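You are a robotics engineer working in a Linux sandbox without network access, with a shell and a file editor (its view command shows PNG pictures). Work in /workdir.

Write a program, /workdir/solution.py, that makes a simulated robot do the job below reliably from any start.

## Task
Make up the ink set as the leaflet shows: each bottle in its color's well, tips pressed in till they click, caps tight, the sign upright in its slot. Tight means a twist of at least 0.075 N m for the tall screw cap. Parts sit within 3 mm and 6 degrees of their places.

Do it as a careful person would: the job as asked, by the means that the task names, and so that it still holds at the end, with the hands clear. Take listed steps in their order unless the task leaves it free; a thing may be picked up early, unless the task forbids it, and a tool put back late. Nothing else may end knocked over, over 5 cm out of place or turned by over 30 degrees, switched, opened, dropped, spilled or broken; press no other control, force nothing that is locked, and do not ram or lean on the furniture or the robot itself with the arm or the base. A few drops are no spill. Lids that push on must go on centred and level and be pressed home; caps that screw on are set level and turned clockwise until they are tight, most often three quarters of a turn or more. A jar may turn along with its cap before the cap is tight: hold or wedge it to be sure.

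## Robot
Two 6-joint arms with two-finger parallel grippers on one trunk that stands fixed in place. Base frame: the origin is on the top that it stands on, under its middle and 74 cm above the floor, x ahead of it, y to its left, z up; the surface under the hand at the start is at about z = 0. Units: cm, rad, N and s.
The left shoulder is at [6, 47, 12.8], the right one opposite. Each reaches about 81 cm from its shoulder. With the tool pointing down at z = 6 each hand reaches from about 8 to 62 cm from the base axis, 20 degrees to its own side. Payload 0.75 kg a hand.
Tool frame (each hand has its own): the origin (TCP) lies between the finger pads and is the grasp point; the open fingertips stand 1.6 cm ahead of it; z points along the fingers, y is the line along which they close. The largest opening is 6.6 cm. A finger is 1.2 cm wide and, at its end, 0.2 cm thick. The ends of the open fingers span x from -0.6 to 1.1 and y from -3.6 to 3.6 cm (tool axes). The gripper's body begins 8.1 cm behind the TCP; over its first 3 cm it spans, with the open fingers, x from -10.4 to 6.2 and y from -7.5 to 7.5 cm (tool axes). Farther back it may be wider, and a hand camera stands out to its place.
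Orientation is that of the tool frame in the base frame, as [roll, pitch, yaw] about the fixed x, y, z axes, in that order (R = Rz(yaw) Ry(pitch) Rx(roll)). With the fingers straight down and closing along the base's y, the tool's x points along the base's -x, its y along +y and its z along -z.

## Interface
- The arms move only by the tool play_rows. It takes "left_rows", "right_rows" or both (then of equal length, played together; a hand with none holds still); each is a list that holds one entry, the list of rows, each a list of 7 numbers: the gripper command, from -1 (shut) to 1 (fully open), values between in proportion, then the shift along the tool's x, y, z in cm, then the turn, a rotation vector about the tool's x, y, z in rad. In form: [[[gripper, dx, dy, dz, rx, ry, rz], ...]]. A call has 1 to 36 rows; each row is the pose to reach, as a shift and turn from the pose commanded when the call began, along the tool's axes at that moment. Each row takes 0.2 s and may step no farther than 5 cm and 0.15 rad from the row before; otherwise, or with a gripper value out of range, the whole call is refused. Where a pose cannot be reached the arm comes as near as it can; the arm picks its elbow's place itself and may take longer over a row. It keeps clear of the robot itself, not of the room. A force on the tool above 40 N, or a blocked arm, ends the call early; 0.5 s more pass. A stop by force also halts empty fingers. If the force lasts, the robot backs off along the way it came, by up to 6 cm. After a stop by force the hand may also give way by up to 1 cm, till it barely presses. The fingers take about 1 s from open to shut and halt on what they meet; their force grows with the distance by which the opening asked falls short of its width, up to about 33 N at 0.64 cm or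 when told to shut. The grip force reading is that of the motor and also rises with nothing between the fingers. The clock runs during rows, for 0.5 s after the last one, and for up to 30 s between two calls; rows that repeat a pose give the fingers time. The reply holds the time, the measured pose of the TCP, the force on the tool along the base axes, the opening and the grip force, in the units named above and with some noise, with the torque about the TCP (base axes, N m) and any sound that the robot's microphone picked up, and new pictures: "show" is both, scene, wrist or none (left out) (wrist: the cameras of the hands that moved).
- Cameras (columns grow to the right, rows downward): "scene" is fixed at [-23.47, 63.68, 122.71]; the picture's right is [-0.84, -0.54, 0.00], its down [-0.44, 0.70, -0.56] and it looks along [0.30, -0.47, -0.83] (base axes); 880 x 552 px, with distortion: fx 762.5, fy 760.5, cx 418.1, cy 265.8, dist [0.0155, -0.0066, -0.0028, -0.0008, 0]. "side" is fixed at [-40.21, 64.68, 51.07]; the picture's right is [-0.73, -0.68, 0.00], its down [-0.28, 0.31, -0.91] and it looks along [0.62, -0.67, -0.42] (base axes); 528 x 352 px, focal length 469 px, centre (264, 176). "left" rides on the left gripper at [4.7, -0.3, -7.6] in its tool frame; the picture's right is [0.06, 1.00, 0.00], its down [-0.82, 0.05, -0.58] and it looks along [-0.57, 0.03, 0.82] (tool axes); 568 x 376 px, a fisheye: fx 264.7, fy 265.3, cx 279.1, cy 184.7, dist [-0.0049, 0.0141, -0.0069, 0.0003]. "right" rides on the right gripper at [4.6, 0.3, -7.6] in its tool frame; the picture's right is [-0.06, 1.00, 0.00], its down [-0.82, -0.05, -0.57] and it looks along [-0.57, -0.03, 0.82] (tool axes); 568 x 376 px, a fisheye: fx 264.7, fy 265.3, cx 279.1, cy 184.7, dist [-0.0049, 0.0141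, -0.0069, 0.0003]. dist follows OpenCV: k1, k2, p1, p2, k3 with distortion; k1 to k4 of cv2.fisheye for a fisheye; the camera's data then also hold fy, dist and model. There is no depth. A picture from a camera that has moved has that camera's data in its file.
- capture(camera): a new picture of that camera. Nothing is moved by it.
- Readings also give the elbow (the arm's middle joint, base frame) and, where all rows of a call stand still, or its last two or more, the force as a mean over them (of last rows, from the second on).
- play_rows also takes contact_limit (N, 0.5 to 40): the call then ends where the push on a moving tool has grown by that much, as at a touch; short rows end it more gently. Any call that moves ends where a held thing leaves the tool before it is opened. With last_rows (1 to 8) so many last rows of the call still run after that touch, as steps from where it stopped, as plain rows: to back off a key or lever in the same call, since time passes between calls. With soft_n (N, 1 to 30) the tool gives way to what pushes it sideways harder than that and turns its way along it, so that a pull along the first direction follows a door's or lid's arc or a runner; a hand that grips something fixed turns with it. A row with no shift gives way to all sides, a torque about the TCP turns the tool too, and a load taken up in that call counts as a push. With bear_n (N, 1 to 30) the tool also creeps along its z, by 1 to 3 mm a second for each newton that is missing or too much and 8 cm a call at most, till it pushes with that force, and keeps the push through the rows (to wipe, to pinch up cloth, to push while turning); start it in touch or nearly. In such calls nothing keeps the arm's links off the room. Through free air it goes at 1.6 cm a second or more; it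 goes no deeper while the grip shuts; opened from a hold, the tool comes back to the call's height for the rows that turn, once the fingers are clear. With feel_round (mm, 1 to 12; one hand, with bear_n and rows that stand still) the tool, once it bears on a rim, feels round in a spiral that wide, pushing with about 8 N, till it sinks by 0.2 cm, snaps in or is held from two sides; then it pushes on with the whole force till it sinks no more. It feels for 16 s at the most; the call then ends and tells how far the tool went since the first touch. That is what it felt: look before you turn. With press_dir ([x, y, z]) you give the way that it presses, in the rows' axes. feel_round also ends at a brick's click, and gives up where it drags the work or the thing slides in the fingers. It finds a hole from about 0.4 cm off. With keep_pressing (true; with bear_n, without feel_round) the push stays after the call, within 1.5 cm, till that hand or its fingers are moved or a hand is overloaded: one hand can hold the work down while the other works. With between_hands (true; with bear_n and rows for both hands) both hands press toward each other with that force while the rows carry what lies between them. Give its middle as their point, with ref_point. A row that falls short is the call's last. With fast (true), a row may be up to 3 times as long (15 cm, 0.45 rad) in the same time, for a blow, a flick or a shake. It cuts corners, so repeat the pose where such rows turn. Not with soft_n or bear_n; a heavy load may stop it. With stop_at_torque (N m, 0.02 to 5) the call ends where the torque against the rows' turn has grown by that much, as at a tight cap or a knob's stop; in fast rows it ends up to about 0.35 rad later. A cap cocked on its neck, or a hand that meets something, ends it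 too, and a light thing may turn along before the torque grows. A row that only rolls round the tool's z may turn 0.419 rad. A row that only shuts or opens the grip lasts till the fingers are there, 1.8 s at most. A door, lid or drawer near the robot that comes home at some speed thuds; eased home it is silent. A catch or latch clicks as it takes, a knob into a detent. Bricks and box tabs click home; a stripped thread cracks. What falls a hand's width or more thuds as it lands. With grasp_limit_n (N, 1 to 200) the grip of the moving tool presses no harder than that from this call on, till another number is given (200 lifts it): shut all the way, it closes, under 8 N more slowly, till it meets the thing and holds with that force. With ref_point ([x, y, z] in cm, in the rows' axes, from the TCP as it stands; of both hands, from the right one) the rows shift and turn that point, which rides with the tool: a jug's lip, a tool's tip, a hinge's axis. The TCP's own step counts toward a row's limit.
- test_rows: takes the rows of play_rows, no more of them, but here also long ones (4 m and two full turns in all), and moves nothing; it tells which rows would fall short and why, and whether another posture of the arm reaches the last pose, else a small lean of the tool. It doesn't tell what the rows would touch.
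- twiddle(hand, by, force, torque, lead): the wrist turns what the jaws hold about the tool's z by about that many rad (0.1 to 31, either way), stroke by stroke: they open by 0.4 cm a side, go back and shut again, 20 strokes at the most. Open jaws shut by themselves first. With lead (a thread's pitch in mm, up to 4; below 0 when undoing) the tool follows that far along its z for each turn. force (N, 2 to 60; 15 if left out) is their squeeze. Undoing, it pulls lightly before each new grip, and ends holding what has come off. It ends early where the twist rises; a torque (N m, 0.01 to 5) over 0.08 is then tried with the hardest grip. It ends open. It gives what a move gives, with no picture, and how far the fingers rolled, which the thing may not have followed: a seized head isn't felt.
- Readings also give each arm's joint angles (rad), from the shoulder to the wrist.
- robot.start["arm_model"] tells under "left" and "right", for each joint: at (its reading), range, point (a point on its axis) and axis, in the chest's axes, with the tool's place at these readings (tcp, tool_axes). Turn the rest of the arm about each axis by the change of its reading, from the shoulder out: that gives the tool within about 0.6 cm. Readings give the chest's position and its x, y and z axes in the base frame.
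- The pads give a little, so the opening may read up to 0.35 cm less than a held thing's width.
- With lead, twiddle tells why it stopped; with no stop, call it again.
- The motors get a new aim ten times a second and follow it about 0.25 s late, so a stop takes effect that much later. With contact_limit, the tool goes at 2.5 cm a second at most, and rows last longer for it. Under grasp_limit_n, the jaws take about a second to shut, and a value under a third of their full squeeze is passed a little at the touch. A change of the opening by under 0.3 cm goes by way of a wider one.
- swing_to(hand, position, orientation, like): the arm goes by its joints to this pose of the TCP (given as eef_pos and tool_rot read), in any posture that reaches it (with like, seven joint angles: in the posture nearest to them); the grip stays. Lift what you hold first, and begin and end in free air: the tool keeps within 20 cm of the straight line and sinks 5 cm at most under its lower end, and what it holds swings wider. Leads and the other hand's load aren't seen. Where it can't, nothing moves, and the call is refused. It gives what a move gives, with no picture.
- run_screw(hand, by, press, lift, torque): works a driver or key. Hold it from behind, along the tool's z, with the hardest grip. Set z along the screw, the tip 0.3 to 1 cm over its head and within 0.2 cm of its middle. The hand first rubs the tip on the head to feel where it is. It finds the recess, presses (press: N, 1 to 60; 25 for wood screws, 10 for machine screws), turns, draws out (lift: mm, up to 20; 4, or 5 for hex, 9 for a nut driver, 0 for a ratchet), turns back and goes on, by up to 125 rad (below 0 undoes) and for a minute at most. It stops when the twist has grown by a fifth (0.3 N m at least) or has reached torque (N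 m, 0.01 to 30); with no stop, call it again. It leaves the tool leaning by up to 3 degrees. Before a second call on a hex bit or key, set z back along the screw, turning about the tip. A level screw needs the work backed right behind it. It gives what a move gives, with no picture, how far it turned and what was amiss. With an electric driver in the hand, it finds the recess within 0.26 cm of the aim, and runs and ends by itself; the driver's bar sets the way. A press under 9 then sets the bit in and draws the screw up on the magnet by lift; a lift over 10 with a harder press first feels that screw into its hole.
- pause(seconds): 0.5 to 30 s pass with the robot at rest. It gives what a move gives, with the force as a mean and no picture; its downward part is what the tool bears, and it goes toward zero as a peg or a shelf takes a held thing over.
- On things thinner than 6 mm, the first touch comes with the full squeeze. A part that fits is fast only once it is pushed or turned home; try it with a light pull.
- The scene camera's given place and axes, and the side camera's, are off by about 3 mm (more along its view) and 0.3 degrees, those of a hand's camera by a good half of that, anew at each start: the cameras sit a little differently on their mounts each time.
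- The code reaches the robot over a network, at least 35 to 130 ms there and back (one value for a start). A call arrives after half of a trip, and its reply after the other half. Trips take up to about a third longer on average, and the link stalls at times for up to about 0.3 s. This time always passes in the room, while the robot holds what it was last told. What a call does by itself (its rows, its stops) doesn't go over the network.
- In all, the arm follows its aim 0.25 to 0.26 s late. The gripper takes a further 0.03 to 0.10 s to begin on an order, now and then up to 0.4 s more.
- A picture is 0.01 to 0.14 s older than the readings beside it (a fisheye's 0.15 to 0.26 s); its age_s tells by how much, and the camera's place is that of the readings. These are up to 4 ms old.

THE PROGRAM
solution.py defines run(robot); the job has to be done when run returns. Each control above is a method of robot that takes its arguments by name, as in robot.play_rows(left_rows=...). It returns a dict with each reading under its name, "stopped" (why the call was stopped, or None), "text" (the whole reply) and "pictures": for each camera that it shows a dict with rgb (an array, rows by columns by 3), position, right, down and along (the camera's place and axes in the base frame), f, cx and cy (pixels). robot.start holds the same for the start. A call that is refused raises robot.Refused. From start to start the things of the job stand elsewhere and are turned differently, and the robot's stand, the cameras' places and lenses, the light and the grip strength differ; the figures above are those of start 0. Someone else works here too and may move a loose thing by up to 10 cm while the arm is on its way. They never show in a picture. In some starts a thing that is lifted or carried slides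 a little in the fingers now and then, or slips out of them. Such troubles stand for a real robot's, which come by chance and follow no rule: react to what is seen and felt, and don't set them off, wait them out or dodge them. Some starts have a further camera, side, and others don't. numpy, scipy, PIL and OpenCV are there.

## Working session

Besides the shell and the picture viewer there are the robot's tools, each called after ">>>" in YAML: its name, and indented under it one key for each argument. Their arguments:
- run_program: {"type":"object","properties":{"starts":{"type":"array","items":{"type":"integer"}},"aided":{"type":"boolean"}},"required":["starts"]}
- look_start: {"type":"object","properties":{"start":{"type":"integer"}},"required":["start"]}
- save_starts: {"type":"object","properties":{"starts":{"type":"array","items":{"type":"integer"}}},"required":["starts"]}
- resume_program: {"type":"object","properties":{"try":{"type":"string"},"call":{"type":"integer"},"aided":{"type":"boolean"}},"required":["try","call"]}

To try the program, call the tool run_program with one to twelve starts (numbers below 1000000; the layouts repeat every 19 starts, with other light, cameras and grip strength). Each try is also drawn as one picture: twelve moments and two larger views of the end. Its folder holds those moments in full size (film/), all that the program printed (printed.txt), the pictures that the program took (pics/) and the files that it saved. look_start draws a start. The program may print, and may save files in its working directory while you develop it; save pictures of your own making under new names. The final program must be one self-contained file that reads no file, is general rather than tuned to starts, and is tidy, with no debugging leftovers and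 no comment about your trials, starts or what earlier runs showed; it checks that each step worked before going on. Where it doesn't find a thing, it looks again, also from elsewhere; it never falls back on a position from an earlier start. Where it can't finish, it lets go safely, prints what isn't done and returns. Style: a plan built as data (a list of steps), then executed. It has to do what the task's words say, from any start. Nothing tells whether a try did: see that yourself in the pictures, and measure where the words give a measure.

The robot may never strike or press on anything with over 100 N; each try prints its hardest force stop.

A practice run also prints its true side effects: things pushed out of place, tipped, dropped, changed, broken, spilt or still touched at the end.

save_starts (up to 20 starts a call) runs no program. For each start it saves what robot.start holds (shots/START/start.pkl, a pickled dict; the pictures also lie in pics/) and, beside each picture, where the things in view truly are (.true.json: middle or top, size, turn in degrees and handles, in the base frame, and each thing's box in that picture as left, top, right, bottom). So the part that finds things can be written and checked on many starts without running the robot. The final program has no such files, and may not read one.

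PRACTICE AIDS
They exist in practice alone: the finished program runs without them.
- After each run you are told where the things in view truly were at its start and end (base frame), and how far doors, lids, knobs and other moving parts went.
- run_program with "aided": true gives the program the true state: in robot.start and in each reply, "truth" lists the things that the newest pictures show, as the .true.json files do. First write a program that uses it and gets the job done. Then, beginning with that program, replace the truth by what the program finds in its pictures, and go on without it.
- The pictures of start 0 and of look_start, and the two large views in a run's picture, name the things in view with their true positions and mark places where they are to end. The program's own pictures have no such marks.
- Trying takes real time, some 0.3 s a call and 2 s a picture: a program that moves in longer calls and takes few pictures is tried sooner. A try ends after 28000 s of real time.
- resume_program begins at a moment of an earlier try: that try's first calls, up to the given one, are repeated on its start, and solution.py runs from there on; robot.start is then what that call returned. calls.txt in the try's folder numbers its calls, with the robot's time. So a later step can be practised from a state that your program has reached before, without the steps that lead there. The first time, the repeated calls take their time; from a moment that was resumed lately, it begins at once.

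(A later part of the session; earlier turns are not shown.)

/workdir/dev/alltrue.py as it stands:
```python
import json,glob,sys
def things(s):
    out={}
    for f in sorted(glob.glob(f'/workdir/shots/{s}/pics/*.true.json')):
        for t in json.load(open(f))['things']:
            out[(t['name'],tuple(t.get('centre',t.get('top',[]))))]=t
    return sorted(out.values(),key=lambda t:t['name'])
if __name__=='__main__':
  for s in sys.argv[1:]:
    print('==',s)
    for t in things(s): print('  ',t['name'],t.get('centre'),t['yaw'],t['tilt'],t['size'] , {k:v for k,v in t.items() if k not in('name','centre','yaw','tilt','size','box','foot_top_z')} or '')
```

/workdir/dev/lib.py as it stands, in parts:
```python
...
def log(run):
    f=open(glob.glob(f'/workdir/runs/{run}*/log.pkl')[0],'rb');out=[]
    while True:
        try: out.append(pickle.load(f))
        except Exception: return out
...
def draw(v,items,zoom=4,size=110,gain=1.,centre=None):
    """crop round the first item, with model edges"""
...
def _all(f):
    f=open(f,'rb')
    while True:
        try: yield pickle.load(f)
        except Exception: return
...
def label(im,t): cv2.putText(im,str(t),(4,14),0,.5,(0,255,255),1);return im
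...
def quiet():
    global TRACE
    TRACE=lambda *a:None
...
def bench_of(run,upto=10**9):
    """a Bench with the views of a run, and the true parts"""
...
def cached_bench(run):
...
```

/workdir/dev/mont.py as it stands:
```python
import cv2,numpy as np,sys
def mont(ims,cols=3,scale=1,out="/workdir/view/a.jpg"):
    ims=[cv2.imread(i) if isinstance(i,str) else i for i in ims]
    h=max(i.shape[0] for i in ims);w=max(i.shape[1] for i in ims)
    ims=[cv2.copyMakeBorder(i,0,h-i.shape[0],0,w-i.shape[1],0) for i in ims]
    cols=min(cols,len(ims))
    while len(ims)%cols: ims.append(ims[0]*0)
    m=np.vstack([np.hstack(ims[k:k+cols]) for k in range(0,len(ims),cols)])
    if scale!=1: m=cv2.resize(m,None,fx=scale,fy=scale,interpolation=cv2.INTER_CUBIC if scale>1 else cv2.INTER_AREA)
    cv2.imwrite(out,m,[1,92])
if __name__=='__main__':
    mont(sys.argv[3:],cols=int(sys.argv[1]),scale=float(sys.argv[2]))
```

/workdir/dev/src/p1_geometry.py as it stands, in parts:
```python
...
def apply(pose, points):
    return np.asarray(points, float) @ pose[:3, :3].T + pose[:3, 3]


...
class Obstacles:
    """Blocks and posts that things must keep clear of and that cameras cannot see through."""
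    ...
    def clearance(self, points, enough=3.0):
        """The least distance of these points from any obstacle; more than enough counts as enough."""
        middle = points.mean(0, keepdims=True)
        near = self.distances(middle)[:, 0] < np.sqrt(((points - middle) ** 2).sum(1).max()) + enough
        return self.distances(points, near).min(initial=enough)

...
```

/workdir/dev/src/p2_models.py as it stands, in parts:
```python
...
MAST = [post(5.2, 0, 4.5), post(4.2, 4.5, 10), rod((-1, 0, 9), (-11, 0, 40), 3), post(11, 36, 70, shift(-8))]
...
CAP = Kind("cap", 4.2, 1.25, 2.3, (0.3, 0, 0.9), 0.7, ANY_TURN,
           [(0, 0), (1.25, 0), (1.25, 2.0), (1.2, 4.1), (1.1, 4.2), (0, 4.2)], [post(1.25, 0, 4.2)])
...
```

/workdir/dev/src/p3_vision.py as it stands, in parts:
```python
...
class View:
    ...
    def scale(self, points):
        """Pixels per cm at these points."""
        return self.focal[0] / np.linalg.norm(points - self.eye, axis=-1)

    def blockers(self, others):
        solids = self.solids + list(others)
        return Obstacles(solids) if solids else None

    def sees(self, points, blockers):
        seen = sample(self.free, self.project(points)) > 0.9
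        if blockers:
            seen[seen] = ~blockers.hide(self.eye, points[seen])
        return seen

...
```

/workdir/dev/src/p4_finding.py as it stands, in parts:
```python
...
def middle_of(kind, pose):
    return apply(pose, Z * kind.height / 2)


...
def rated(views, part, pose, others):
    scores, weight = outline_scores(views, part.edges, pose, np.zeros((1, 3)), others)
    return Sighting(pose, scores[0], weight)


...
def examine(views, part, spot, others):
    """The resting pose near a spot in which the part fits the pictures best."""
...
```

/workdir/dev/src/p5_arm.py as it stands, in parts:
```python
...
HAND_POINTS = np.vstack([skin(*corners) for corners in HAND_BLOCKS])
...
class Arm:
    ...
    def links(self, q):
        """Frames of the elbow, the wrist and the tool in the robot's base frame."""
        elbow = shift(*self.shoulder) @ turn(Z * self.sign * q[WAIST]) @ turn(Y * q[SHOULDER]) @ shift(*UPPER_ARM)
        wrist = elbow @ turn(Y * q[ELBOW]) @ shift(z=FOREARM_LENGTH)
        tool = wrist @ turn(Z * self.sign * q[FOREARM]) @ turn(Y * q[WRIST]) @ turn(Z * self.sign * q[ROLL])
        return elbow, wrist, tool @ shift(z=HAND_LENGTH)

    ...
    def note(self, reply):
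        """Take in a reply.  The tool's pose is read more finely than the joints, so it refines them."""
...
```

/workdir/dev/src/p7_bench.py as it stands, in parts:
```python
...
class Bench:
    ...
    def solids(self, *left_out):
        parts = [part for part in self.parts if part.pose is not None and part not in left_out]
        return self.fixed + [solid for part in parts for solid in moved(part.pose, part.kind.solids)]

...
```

>>> run_program:
  starts: [38,40,41,48]
  aided: true

```text
start 38: the program ran to its end; ended at 325 s after 104 calls; force stops 0; side effects: none; picture: runs/026_start38/film.png
truly, at the start (base frame, cm): square red bottle middle [6.7, 27.1, 1.4], turned -142.0 degrees; square orange bottle middle [32.2, 17.0, 4.3], turned 25.0 degrees; square yellow bottle middle [14.8, 12.3, 4.3], turned 62.0 degrees; square green bottle middle [41.6, 13.0, 4.3], turned -118.0 degrees; square blue bottle middle [32.1, 34.8, 3.1], turned 109.0 degrees; square purple bottle middle [18.7, 5.6, 4.3], turned -162.0 degrees; rainbow sign middle [43.7, 0.0, 7.5], turned -90.0 degrees; dropper tip middle [52.5, -30.7, 0.7], turned -84.0 degrees; tall screw cap middle [27.8, -35.2, 1.2], turned 179.0 degrees; dropper tip middle [38.4, -26.9, 2.8], turned 88.0 degrees; tall screw cap middle [15.2, 0.4, 3.3], turned 111.0 degrees; dropper tip middle [16.3, -13.9, 2.8], turned -81.0 degrees; tall screw cap middle [17.8, -35.1, 1.2], turned 11.0 degrees; dropper tip middle [13.7, 7.8, 2.8], turned 30.0 degrees; tall screw cap middle [43.8, -14.2, 3.3], turned -12.0 degrees; dropper tip middle [41.9, -34.3, 1.6], turned -55.0 degrees
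truly, at the end (base frame, cm): square red bottle middle [6.7, 27.1, 1.4], turned -142.0 degrees; square orange bottle middle [32.2, 17.0, 4.3], turned 25.0 degrees; square yellow bottle middle [14.8, 12.3, 4.3], turned 62.0 degrees; square green bottle middle [41.6, 13.0, 4.3], turned -118.0 degrees; square blue bottle middle [32.1, 34.8, 3.1], turned 109.0 degrees; square purple bottle middle [18.7, 5.6, 4.3], turned -162.0 degrees; rainbow sign middle [37.0, 0.1, 9.5], turned -90.0 degrees; dropper tip middle [52.5, -30.7, 0.7], turned -84.0 degrees; tall screw cap middle [27.8, -35.2, 1.2], turned 179.0 degrees; dropper tip middle [38.4, -26.9, 2.8], turned 88.0 degrees; tall screw cap middle [15.2, 0.4, 3.3], turned 111.0 degrees; dropper tip middle [16.3, -13.9, 2.8], turned -81.0 degrees; tall screw cap middle [17.8, -35.1, 1.2], turned 11.0 degrees; dropper tip middle [13.7, 7.8, 2.8], turned 30.0 degrees; tall screw cap middle [43.8, -14.2, 3.3], turned -12.0 degrees; dropper tip middle [41.9, -34.3, 1.6], turned -55.0 degrees
real 342 cpu 115 calls 104

start 40: the program ran to its end; ended at 570 s after 148 calls; force stops 0; side effects: none; picture: runs/026_start40/film.png
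truly, at the start (base frame, cm): square red bottle middle [30.8, 22.0, 4.3], turned 106.0 degrees; square orange bottle middle [5.9, 26.2, 3.1], turned -32.0 degrees; square yellow bottle middle [19.4, 39.2, 3.1], turned 119.0 degrees; square green bottle middle [12.9, 31.6, 4.3], turned -64.0 degrees; square blue bottle middle [27.4, 36.1, 4.3], turned 90.0 degrees; square purple bottle middle [31.4, 40.7, 3.1], turned -156.0 degrees; rainbow sign middle [38.7, 5.0, 7.5], turned -90.0 degrees; dropper tip middle [36.4, -7.5, 2.8], turned 88.0 degrees; tall screw cap middle [19.5, -29.8, 1.2], turned -2.0 degrees; dropper tip middle [35.6, -28.2, 1.6], turned -105.0 degrees; tall screw cap middle [45.5, -19.7, 1.2], turned 80.0 degrees; dropper tip middle [4.0, -25.7, 0.8], turned 91.0 degrees; tall screw cap middle [35.1, -14.8, 3.3], turned -41.0 degrees; dropper tip middle [10.2, 5.6, 2.8], turned -17.0 degrees; tall screw cap middle [5.3, -18.8, 2.1], turned -75.0 degrees; dropper tip middle [13.1, -5.2, 2.8], turned -145.0 degrees
truly, at the end (base frame, cm): square red bottle middle [30.8, 22.0, 4.3], turned 106.0 degrees; square orange bottle middle [5.9, 26.2, 3.1], turned -32.0 degrees; square yellow bottle middle [19.4, 39.2, 3.1], turned 119.0 degrees; square green bottle middle [12.9, 31.6, 4.3], turned -64.0 degrees; square blue bottle middle [27.4, 36.1, 4.3], turned 91.0 degrees; square purple bottle middle [31.4, 40.7, 3.1], turned -156.0 degrees; rainbow sign middle [32.0, 5.0, 9.5], turned -90.0 degrees; dropper tip middle [36.4, -7.5, 2.8], turned 88.0 degrees; tall screw cap middle [19.5, -29.8, 1.2], turned -2.0 degrees; dropper tip middle [35.6, -28.2, 1.6], turned -105.0 degrees; tall screw cap middle [45.5, -19.7, 1.2], turned 80.0 degrees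; dropper tip middle [4.0, -25.7, 0.8], turned 91.0 degrees; tall screw cap middle [35.1, -14.8, 3.3], turned -41.0 degrees; dropper tip middle [10.2, 5.6, 2.8], turned -17.0 degrees; tall screw cap middle [5.3, -18.8, 2.1], turned -75.0 degrees; dropper tip middle [13.1, -5.2, 2.8], turned -145.0 degrees
real 627 cpu 285 calls 148

start 41: the program ran to its end; ended at 294 s after 92 calls; force stops 0; side effects: none; picture: runs/026_start41/film.png
truly, at the start (base frame, cm): square red bottle middle [47.5, 13.9, 4.3], turned 2.0 degrees; square orange bottle middle [25.9, 40.1, 3.1], turned 180.0 degrees; square yellow bottle middle [43.4, 35.9, 4.3], turned 9.0 degrees; square green bottle middle [57.3, 38.1, 1.4], turned 3.0 degrees; square blue bottle middle [41.7, 26.5, 4.3], turned 71.0 degrees; square purple bottle middle [36.7, 41.2, 1.4], turned -177.0 degrees; rainbow sign middle [48.7, 5.0, 7.5], turned -90.0 degrees; dropper tip middle [18.4, -12.3, 2.8], turned -174.0 degrees; tall screw cap middle [32.3, -15.5, 3.3], turned 120.0 degrees; dropper tip middle [53.0, -22.2, 1.6], turned 127.0 degrees; tall screw cap middle [49.2, -2.5, 3.3], turned -25.0 degrees; dropper tip middle [16.7, -28.7, 1.6], turned -148.0 degrees; tall screw cap middle [32.9, -31.6, 2.1], turned 39.0 degrees; dropper tip middle [20.3, 8.5, 2.8], turned -169.0 degrees; tall screw cap middle [40.2, -9.0, 3.3], turned 103.0 degrees; dropper tip middle [20.7, -28.1, 1.6], turned 58.0 degrees
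truly, at the end (base frame, cm): square red bottle middle [47.5, 13.9, 4.3], turned 2.0 degrees; square orange bottle middle [25.9, 40.1, 3.1], turned 180.0 degrees; square yellow bottle middle [43.4, 35.9, 4.3], turned 9.0 degrees; square green bottle middle [57.3, 38.1, 1.4], turned 3.0 degrees; square blue bottle middle [41.7, 26.5, 4.3], turned 71.0 degrees; square purple bottle middle [36.7, 41.2, 1.4], turned -177.0 degrees; rainbow sign middle [42.0, 5.0, 9.5], turned -90.0 degrees; dropper tip middle [18.4, -12.3, 2.8], turned -174.0 degrees; tall screw cap middle [32.3, -15.5, 3.3], turned 120.0 degrees; dropper tip middle [53.0, -22.2, 1.6], turned 127.0 degrees; tall screw cap middle [49.2, -2.5, 3.3], turned -25.0 degrees; dropper tip middle [16.7, -28.7, 1.6], turned -148.0 degrees; tall screw cap middle [32.9, -31.6, 2.1], turned 39.0 degrees; dropper tip middle [20.3, 8.5, 2.8], turned -169.0 degrees; tall screw cap middle [40.2, -9.0, 3.3], turned 103.0 degrees; dropper tip middle [20.7, -28.1, 1.6], turned 58.0 degrees
real 300 cpu 97 calls 92

start 48: the program ran to its end; ended at 419 s after 139 calls; force stops 0; side effects: none; picture: runs/026_start48/film.png
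truly, at the start (base frame, cm): square red bottle middle [43.7, 40.8, 3.1], turned -115.0 degrees; square orange bottle middle [21.0, -9.6, 4.3], turned -93.0 degrees; square yellow bottle middle [33.1, 29.4, 4.3], turned 32.0 degrees; square green bottle middle [34.2, 34.6, 4.3], turned -85.0 degrees; square blue bottle middle [20.1, 19.6, 4.3], turned 117.0 degrees; square purple bottle middle [14.8, 30.1, 4.3], turned 135.0 degrees; rainbow sign middle [43.7, 5.0, 7.5], turned -90.0 degrees; dropper tip middle [8.6, 12.8, 1.6], turned 29.0 degrees; tall screw cap middle [47.9, -29.5, 1.2], turned -157.0 degrees; dropper tip middle [14.3, 7.6, 2.8], turned 51.0 degrees; tall screw cap middle [26.6, -14.3, 3.3], turned 103.0 degrees; dropper tip middle [15.2, 1.4, 2.8], turned -9.0 degrees; tall screw cap middle [50.5, -22.8, 1.2], turned -94.0 degrees; dropper tip middle [21.7, -31.3, 1.6], turned 72.0 degrees; tall screw cap middle [39.5, -23.1, 3.3], turned 86.0 degrees; dropper tip middle [45.9, -15.0, 2.8], turned 82.0 degrees
truly, at the end (base frame, cm): square red bottle middle [43.7, 40.8, 3.1], turned -115.0 degrees; square orange bottle middle [21.0, -9.6, 4.3], turned -93.0 degrees; square yellow bottle middle [33.1, 29.4, 4.3], turned 32.0 degrees; square green bottle middle [34.2, 34.6, 4.3], turned -85.0 degrees; square blue bottle middle [20.1, 19.6, 4.3], turned 117.0 degrees; square purple bottle middle [14.8, 30.1, 4.3], turned 135.0 degrees; rainbow sign middle [37.4, 5.0, 9.4], turned -90.0 degrees; dropper tip middle [8.6, 12.8, 1.6], turned 29.0 degrees; tall screw cap middle [47.9, -29.5, 1.2], turned -157.0 degrees; dropper tip middle [14.3, 7.6, 2.8], turned 51.0 degrees; tall screw cap middle [26.6, -14.3, 3.3], turned 103.0 degrees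; dropper tip middle [15.2, 1.4, 2.8], turned -9.0 degrees; tall screw cap middle [50.5, -22.8, 1.2], turned -94.0 degrees; dropper tip middle [21.7, -31.3, 1.6], turned 72.0 degrees; tall screw cap middle [39.5, -23.1, 3.3], turned 86.0 degrees; dropper tip middle [45.9, -15.0, 2.8], turned 82.0 degrees
table surveyed: the left arm was stopped on its way
real 389 cpu 111 calls 139
```

```bash
cd /workdir/dev; for s in 38 40 41 48; do echo == $s; W=150 ./tr 026_start$s 30 999 'follow|settle| view |travel|push|sighting.* U False 0.[5-9]|sighting.* U False 1|closed|PICK' | tail -n $([ $s = 40 ] && echo 60 || echo 24); done
```

```text
== 38
[50 170s] sighting cap [18.72 1.88 1.25] L False 0.38 15 err?
[50 170s] sighting cap [-11.58 -34.05 2.11] U False 0.37 38 err[0.2 10.5 9.1] tilt 0/89
[50 170s] search cap 2 [-1.68 -35.22 1.27] 1
[54 188s] sighting cap [-11.66 -35.11 1.26] L False 0.87 49 err[-0.6 -0.1 0.6] tilt 90/89
[54 188s] sighting cap [4.86 35.68 2.11] U True 0.61 31 err?
[54 188s] sighting cap [-1.58 -34.15 2.09] U True 0.49 52 err[0.2 10.5 8.9] tilt 0/89
[54 188s] sighting cap [18.72 1.88 1.25] L False 0.34 18 err?
[54 188s] search cap 2 [-11.66 -35.11 1.26] 1
[58 205s] sighting cap [-11.64 -35.01 1.25] L True 0.83 60 err[-0.4 0.9 0.5] tilt 90/89
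[58 205s] sighting cap [-1.67 -35.61 1.26] L True 0.67 58 err[-0.7 -4.1 0.6] tilt 90/89
[58 205s] sighting tip [22.67 -31.56 0.75] L False 0.52 40 err[-4.3 -8.6 0.5] tilt 90/90
[58 205s] search tip 1 [22.67 -31.56 0.75] 1
[62 232s] sighting tip [23.11 -30.62 0.76] L True 0.74 52 err[0.1 0.8 0.6] tilt 90/90
[62 232s] STEP sign in its slot cpu 110
[67 252s] confirm sign 0.65 0.59 9 [0.29 -0.34 -0.26 -0.05 -2.69 0.02] err[0.3 -0.3 -0.8] tilt 3/3 
[70 262s] confirm sign 0.65 0.65 7 [0.5 0.04 -0. -0. -0.26 -0.05] err[0.6 -0.2 -0.8] tilt 3/3 
[72 265s] confirm sign 0.62 0.47 8 [0.03 0.77 0.05 -0.05 -0.03 0.05] err[0.6 0.6 -0.8] tilt 3/3 
[76 269s] slip [-1.22 -0.91 -2.16 -0.13 0.11 0.24]
[82 285s] inhand sign (np.float64(0.35), '[0.57 -0.05 -0.32 0. -0.08 -0.03]') (np.float64(0.5), '[-0.92 -0.07 -2.61 0.01 -0.23 -0.03]') 7 err[0.7 0.3 
[82 285s] SLID
[87 300s] inhand sign (np.float64(0.45), '[0.08 -0.03 -0.11 0. -0.05 -0.01]') 7 err[1. -1. 0.] tilt 1/1 err[1. -1.2 0.1] tilt 1/1 
[98 311s] LOWERED sign [0. 0. 0.] [-0.37 -1.5 2.24 -0.83 0.04 -0.05]
[103 320s] confirm sign 0.68 0.68 8 [0.73 0.45 -0.52 0.02 -0.17 0.04] err[0. -0.6 -0.8] tilt 0/0 
[103 320s] STEP hands clear cpu 115
== 40
[62 232s] sighting cap [20.02 -24.46 2.09] U True 0.46 50 err[-10.8 2.4 8.9] tilt 0/89
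[62 232s] sighting cap [18.89 3.76 1.26] L False 0.39 35 err?
[62 232s] sighting cap [17.92 -2.33 1.25] L True 0.34 40 err?
[62 232s] search cap 2 [30. 46. 1.] 0
[67 248s] sighting cap [20.02 -24.46 2.09] U True 0.46 50 err[-10.8 2.4 8.9] tilt 0/89
[67 248s] sighting cap [18.89 3.76 1.26] L False 0.39 35 err?
[67 248s] sighting cap [17.92 -2.33 1.25] L True 0.34 40 err?
[67 248s] search cap 2 [-22. 28. 1.] 0
[72 272s] sighting cap [20.02 -24.46 2.09] U True 0.46 50 err[-10.8 2.4 8.9] tilt 0/89
[72 272s] sighting cap [18.89 3.76 1.26] L False 0.39 35 err?
[72 272s] sighting cap [17.92 -2.33 1.25] L True 0.34 40 err?
[72 272s] search cap 2 [30. -40. 1.] 0
[77 292s] sighting cap [20.02 -24.46 2.09] U True 0.46 50 err[-10.8 2.4 8.9] tilt 0/89
[77 292s] sighting cap [18.89 3.76 1.26] L False 0.39 35 err?
[77 292s] sighting cap [17.92 -2.33 1.25] L True 0.34 40 err?
[77 292s] search cap 2 [-24. -22. 1.] 0
[81 315s] sighting cap [20.02 -24.46 2.09] U True 0.48 50 err[-10.8 2.4 8.9] tilt 0/89
[81 315s] sighting cap [18.89 3.76 1.26] L False 0.39 35 err?
[81 315s] sighting cap [17.92 -2.33 1.25] L True 0.34 40 err?
[81 315s] search cap 2 [8. 46. 1.] 0
[81 315s] sighting cap [20.02 -24.46 2.09] U True 0.48 50 err[-10.8 2.4 8.9] tilt 0/89
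[81 315s] sighting cap [18.89 3.76 1.26] L False 0.39 35 err?
[81 315s] sighting cap [17.92 -2.33 1.25] L True 0.34 40 err?
[81 315s] search cap 2 [-2. -56. 1.] 0
[85 356s] sighting cap [20.02 -24.46 2.09] U True 0.48 50 err[-10.8 2.4 8.9] tilt 0/89
[85 356s] sighting cap [18.89 3.76 1.26] L False 0.39 35 err?
[85 356s] sighting cap [17.92 -2.33 1.25] L True 0.34 40 err?
[85 356s] search cap 2 [18. 40. 1.] 0
[90 377s] sighting cap [20.02 -24.46 2.09] U True 0.48 50 err[-10.8 2.4 8.9] tilt 0/89
[90 377s] sighting cap [18.89 3.76 1.26] L False 0.39 35 err?
[90 377s] sighting cap [17.92 -2.33 1.25] L True 0.34 40 err?
[90 377s] sighting cap [18.88 1.09 1.26] L False 0.3 33 err?
[90 377s] search cap 2 [-28. -60. 1.] 0
[90 377s] sighting cap [20.02 -24.46 2.09] U True 0.48 50 err[-10.8 2.4 8.9] tilt 0/89
[90 377s] sighting cap [18.89 3.76 1.26] L False 0.39 35 err?
[90 377s] sighting cap [17.92 -2.33 1.25] L True 0.34 40 err?
[90 377s] sighting cap [18.88 1.09 1.26] L False 0.3 33 err?
[90 377s] search cap 2 [-24. 4. 1.] 0
[94 411s] sighting cap [20.02 -24.46 2.09] U True 0.48 50 err[-10.8 2.4 8.9] tilt 0/89
[94 411s] sighting cap [18.89 3.76 1.26] L False 0.39 35 err?
[94 411s] sighting cap [17.92 -2.33 1.25] L True 0.34 40 err?
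[94 411s] sighting cap [18.88 1.09 1.26] L False 0.3 33 err?
[94 411s] search cap 1 [4. 36. 1.] 0
[98 435s] sighting cap [20.03 -23.49 1.24] L True 0.49 47 err[-10.7 12.1 0.4] tilt 90/89
[98 435s] sighting cap [18.89 3.76 1.26] L False 0.39 35 err?
[98 435s] sighting cap [17.92 -2.33 1.25] L True 0.34 40 err?
[98 435s] search cap 1 [30. 26. 1.] 0
[102 452s] sighting tip [-20.39 -30.78 0.75] L False 0.68 53 err[0.1 -0.8 -0.5] tilt 90/90
[102 452s] search tip 1 [-20.39 -30.78 0.75] 1
[107 478s] sighting tip [-20.34 -30.71 0.78] L True 0.78 62 err[0.6 -0.1 -0.2] tilt 90/90
[107 478s] STEP sign in its slot cpu 280
[112 501s] confirm sign 0.63 0.53 9 [0.35 0.12 -0.39 0.01 -2.89 -0.13] err[0.2 0.1 -1.] tilt 3/3 
[114 507s] confirm sign 0.45 0.45 7 [-0.02 -0.04 -0.02 0. 0.1 0.2] err[0.3 0.1 -1.] tilt 3/3 
[116 510s] confirm sign 0.63 0.6 8 [-0.19 -0.01 -0.09 -0. -0.07 -0.18] err[0. 0.1 -1.1] tilt 3/3 
[118 512s] slip [0.08 -0.1 -1.89 0.3 -0.03 0.35]
[124 528s] inhand sign (np.float64(0.49), '[-0.51 -0.05 -1.31 0.02 0.14 0.02]') 7 err[1.2 -0.9 -2.1] tilt 0/0 err[1.2 -0.1 -0.9] tilt 0/0 
[129 544s] inhand sign (np.float64(0.62), '[0.46 -0.09 -1.51 0.03 0.43 0.03]') 7 err[0.9 -0.3 -2.3] tilt 1/1 err[0.9 -0. -0.7] tilt 2/1 
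[142 556s] LOWERED sign [0. 0. 0.] [-1.49 1.66 0.84 0.72 0.42 -0.25]
[147 564s] confirm sign 0.71 0.71 8 [0.56 0.32 -0.56 0.04 0.14 -0.07] err[0.2 0.3 -0.9] tilt 0/0 
[147 564s] STEP hands clear cpu 285
== 41
[33 74s] sighting green bottle [23. 33.24 1.37] L False 0.65 29 err[1. 1.4 -0.3] tilt 90/90
[33 74s] search green bottle 1 [23. 33.24 1.37] 1
[37 115s] sighting green bottle [22.98 33.21 1.36] L True 0.64 50 err[0.8 1.1 -0.4] tilt 90/90
[37 115s] sighting purple bottle [2.24 36.33 1.4] L False 0.74 34 err[-0.6 1.3 0.] tilt 90/90
[37 115s] search purple bottle 1 [2.24 36.33 1.4] 1
[41 151s] sighting purple bottle [2.26 36.35 1.37] L True 0.81 51 err[-0.4 1.5 -0.3] tilt 90/90
[41 151s] sighting tip [-17.69 -33.78 1.61] U False 0.49 32 err[0.1 -0.8 0.1] tilt 0/0
[41 151s] search tip 1 [-17.69 -33.78 1.61] 1
[46 195s] sighting tip [-17.73 -33.67 1.58] U True 0.6 48 err[-0.3 0.3 -0.2] tilt 0/0
[46 195s] STEP sign in its slot cpu 93
[51 216s] confirm sign 0.67 0.59 9 [0.43 -0.12 -0.14 -0.05 -2.58 -0.04] err[0.6 -0.1 -0.7] tilt 3/3 
[53 223s] confirm sign 0.56 0.56 6 [-0.1 0.65 -0.01 0.02 -0.25 0.08] err[0.2 0.6 -0.7] tilt 3/3 
[55 225s] confirm sign 0.65 0.59 7 [-0.02 -0.02 0.03 0. -0.02 -0.06] err[0.2 0.5 -0.7] tilt 3/3 
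[61 232s] slip [0.29 0.7 0.85 -0.29 -0.09 -0.15]
[67 250s] inhand sign (np.float64(0.59), '[1.29 -0.13 -1.05 0.04 0.27 0.02]') 7 err[0.1 0.9 -1.9] tilt 0/0 err[0.2 0.5 -0.4] tilt 0/0 
[72 267s] inhand sign (np.float64(0.57), '[0.55 -0.18 -1.79 0.06 0.15 0.02]') 7 err[0.1 0.1 -1.6] tilt 1/1 err[0.2 0.4 0.3] tilt 1/1 
[86 280s] LOWERED sign [0. 0. 0.] [-0.78 1.73 1.44 0.67 0.68 -0.23]
[91 289s] confirm sign 0.73 0.73 8 [0.62 0.14 -0.46 0.02 -0.15 -0.13] err[-0. 0.1 -0.8] tilt 0/0 
[91 289s] STEP hands clear cpu 97
== 48
[45 148s] search cap 1 [22. 46. 1.] 0
[50 170s] sighting cap [20.13 -27.77 2.09] U True 0.44 65 err[-9.7 0.3 8.9] tilt 0/89
[50 170s] search cap 1 [10. -56. 1.] 0
[55 190s] sighting cap [20.13 -27.77 2.09] U True 0.44 65 err[-9.7 0.3 8.9] tilt 0/89
[55 190s] search cap 1 [-28. -38. 1.] 0
[60 218s] ! play_rows {'left hand out of reach, approached as far as the arm can': "row 2 (row 2: the arm would meet the robot's body; short by 0.7 cm
[60 218s] TROUBLE the left arm was stopped on its way
[63 222s] STEP table surveyed cpu 80
[93 288s] sighting cap [20.3 -27.67 1.25] L False 0.65 30 err[-8. 1.3 0.5] tilt 90/89
[93 288s] search cap 1 [20.3 -27.67 1.25] 1
[97 303s] sighting cap [20.32 -27.88 1.27] L True 0.73 48 err[-7.8 -0.8 0.7] tilt 90/89
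[97 303s] sighting tip [-7.7 -36.35 1.61] U False 0.42 31 err[0. -0.5 0.1] tilt 0/0
[97 303s] search tip 1 [-7.7 -36.35 1.61] 1
[101 330s] sighting tip [-7.75 -36.3 1.59] U True 0.51 47 err[-0.5 -0. -0.1] tilt 0/0
[101 330s] STEP sign in its slot cpu 106
[106 350s] confirm sign 0.67 0.62 9 [0.1 -0.06 -0.16 0.02 -2.58 0.04] err[0.3 -0.1 -0.7] tilt 3/3 
[108 356s] confirm sign 0.57 0.57 6 [-0.14 0.19 -0.01 -0.01 -0.2 -0.14] err[-0.1 0.1 -0.7] tilt 3/3 
[110 359s] confirm sign 0.75 0.74 13 [-0.03 0. -0.06 -0.01 0.02 0.06] err[-0.1 0.1 -0.8] tilt 3/3 
[112 362s] slip [0.22 -0.63 -0.08 -0.05 0.08 -0.12]
[118 379s] inhand sign (np.float64(0.51), '[-0.68 -0.09 -1.56 0.03 0.07 0.03]') 8 err[0.9 -1.1 -1.4] tilt 0/0 err[1. 0. -0.1] tilt 0/0 
[123 395s] inhand sign (np.float64(0.47), '[-0.65 -0.06 -0.94 0.02 0.12 0.02]') 7 err[0.3 -1.3 -0.8] tilt 1/1 err[0.4 -0.3 -0.1] tilt 1/1 
[133 404s] LOWERED sign [0. 0. 0.] [-0.32 1.41 0.45 0.75 0.49 -0.18]
[138 414s] confirm sign 0.71 0.71 8 [0.69 0.16 -0.62 0.03 4.19 -0.05] err[0.8 0.1 -0.1] tilt 4/4 
[138 414s] STEP hands clear cpu 110
```

```bash
cd /workdir/dev; cat > t6.py <<'E'
from lib import *
ims=[]
for r,n,spots in (('026_start38',58,[(-1.6,-35.2),(4.86,35.68)]),('026_start40',62,[(21.1,-24.7)]),('026_start48',46,[(21.1,-27.8)])):
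    b,T=bench_of(r,n);p=b.caps[0]
    for c in spots:
        c=np.r_[c,1.25];t=min(T,key=lambda t:np.linalg.norm(t[1]-c));print(t)
        V=sorted([v for v in b.views if v.sees(c[None],v.blockers(b.solids()))[0]],key=lambda v:-v.scale(c))[:5]
        s=examine(b.views,p,c[:2],b.solids());print(s.score,middle_of(CAP,s.pose),s.pose[:3,2])
        ims+=[label(draw(v,[(p.edges,s.pose)],zoom=2,size=125,gain=1.5,centre=c),f'{v.call} {rated([v],p,s.pose,b.solids()).score:.2f}') for v in (V*2)[:5]]
mont(ims,5)
E
python3 t6.py
```

```text
('tall screw cap', array([ -1.6, -35.2,   1.2]), 179.0, 89)
0.7388632597339354 [ -1.626 -35.168   1.241] [-0.052 -0.999 -0.   ]
('square blue bottle', array([ 2.7, 34.8,  3.1]), 109.0, 0)
0.30677668512789685 [ 3.824 35.364  1.248] [0.935 0.354 0.   ]
('tall screw cap', array([ 21.1, -24.7,   1.2]), 80.0, 89)
0.6264045454354983 [ 21.021 -24.728   1.244] [ 0.996 -0.084  0.   ]
('tall screw cap', array([ 21.1, -27.8,   1.2]), -94.0, 89)
0.7039017622049837 [ 21.098 -27.951   1.231] [ 0.998 -0.058  0.   ]
```

View /workdir/view/a.jpg

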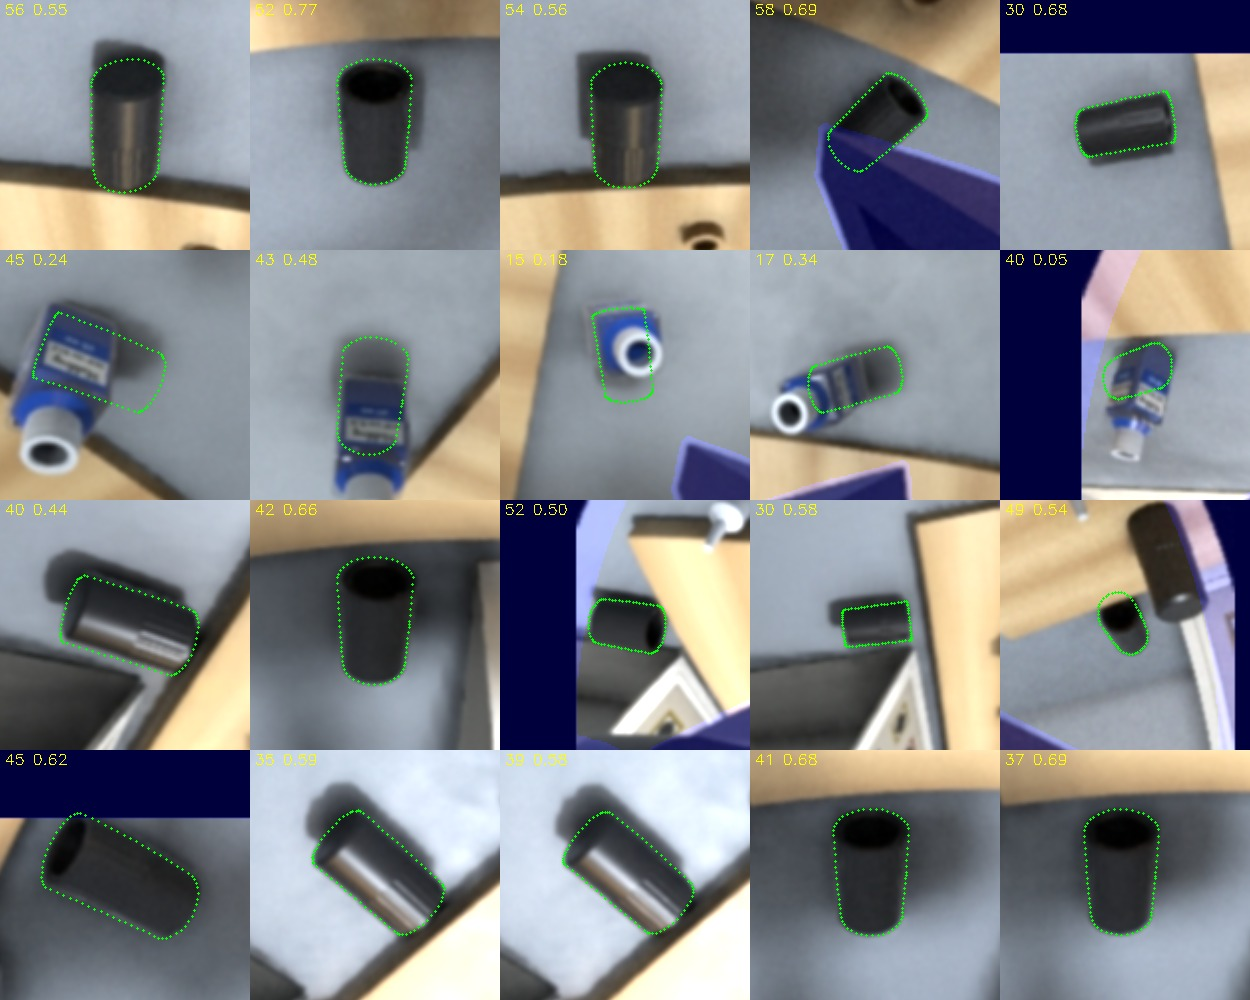

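```bash
cd /workdir/dev; W=400 ./tr 026_start48 55 63 'sighting| view '; cat > t6.py <<'E'
from lib import *
b,T=cached_bench('020_start29');quiet()
for i,(n,kw,r) in enumerate(_all('/workdir/runs/026_start48/log.pkl')):
    if i in(57,58,59,60,61) and 'left_opening' in r:
        for a in b.arms: a.note(r)
        a=b.arms[0];e,w,t=a.links(a.q);print(i,list(kw),a.q,b.arms[1].q,e[:3,3],w[:3,3],t[:3,3],Obstacles(MAST).clearance(np.linspace(e[:3,3],w[:3,3],9),20),Obstacles(MAST).clearance(apply(t,HAND_POINTS),20))
E
python3 t6.py
```

```text
[55 190s] search cap 1 [-28. -38. 1.] 0
[55 190s] travel right 0 0 1.9 [0.69 -0.24 2.44 0.37 1.55 -2.59]
[56 202s] follow right 25 [0.87 4.49 -1.7 -0.62 -0.33 -2.37] [0.34 0.27 -0.41]
[57 203s] travel right 0 0 1.9 [0.1 -0.45 1.9 0. 1.6 0.]
[58 210s] follow right 25 [-2.49 -1.74 -0.64 -1.03 2.85 -5.08] [-0.61 -0.84 0.55]
[58 210s] travel left 0 0 1.9 [1.67 0.91 0.69 -0.15 0.82 0.15]
[60 218s] ! play_rows {'left hand out of reach, approached as far as the arm can': "row 2 (row 2: the arm would meet the robot's body; short by 0.7 cm and 0.017 rad)"}
[60 218s] TROUBLE the left arm was stopped on its way
[62 221s] follow left 4 [0.59 -1.13 -5.39 -1.6 -3.9 3.44] [-0.3 -1.11 3.78]
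[63 222s] STEP table surveyed cpu 80
[63 222s] travel left 0 0 1.1 [1.1 0.12 1.56 -0.08 1.49 0.12]Traceback (most recent call last):
  File "/workdir/dev/t6.py", line 3, in <module>
    for i,(n,kw,r) in enumerate(_all('/workdir/runs/026_start48/log.pkl')):
                                ^^^^
NameError: name '_all' is not defined. Did you mean: 'all'?
```

```bash
cd /workdir/dev; echo "every=_all" >> lib.py; sed -i 's/_all(/every(/' t6.py; python3 t6.py; ls ../runs/026_start48/film
```

```text
57 ['right_rows', 'show'] [ 0.104 -0.461  1.895 -0.006  1.602  0.004] [ 0.696 -0.233  2.434  0.371  1.551 -2.592] [-1.953 47.82  42.306] [27.607 44.743 46.399] [29.72  44.648 26.541] 20.0 20.0
58 ['right_rows'] [ 0.104 -0.463  1.895 -0.006  1.601  0.004] [ 0.098 -0.452  1.9   -0.001  1.603 -0.005] [-2.005 47.826 42.292] [27.548 44.748 46.435] [29.7   44.649 26.582] 20.0 20.0
59 ['left_rows'] [ 1.591  0.839  0.757 -0.145  0.859  0.145] [ 0.096 -0.455  1.894 -0.001  1.604 -0.004] [ 5.481 20.703 28.415] [ 4.866 -9.282 27.68 ] [  6.797 -21.995  12.4  ] 8.351197574397856 5.976750535770281
60 ['left_rows'] [ 1.666  0.908  0.696 -0.154  0.824  0.155] [ 0.097 -0.455  1.894 -0.001  1.604 -0.003] [ 3.422 19.801 26.556] [  0.57  -10.047  25.572] [  1.568 -23.284  10.653] 4.777900951531018 5.0740525491551605
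61 ['left_rows'] [ 1.666  0.908  0.688 -0.156  0.823  0.154] [ 0.096 -0.455  1.893 -0.001  1.604 -0.003] [ 3.414 19.797 26.546] [  0.552 -10.056  25.772] [  1.559 -23.423  10.969] 4.809315770825125 5.099257256747871
00_0s.png
01_17s.png
02_39s.png
03_59s.png
04_77s.png
05_125s.png
06_170s.png
07_202s.png
08_245s.png
09_288s.png
10_358s.png
11_419s.png
```

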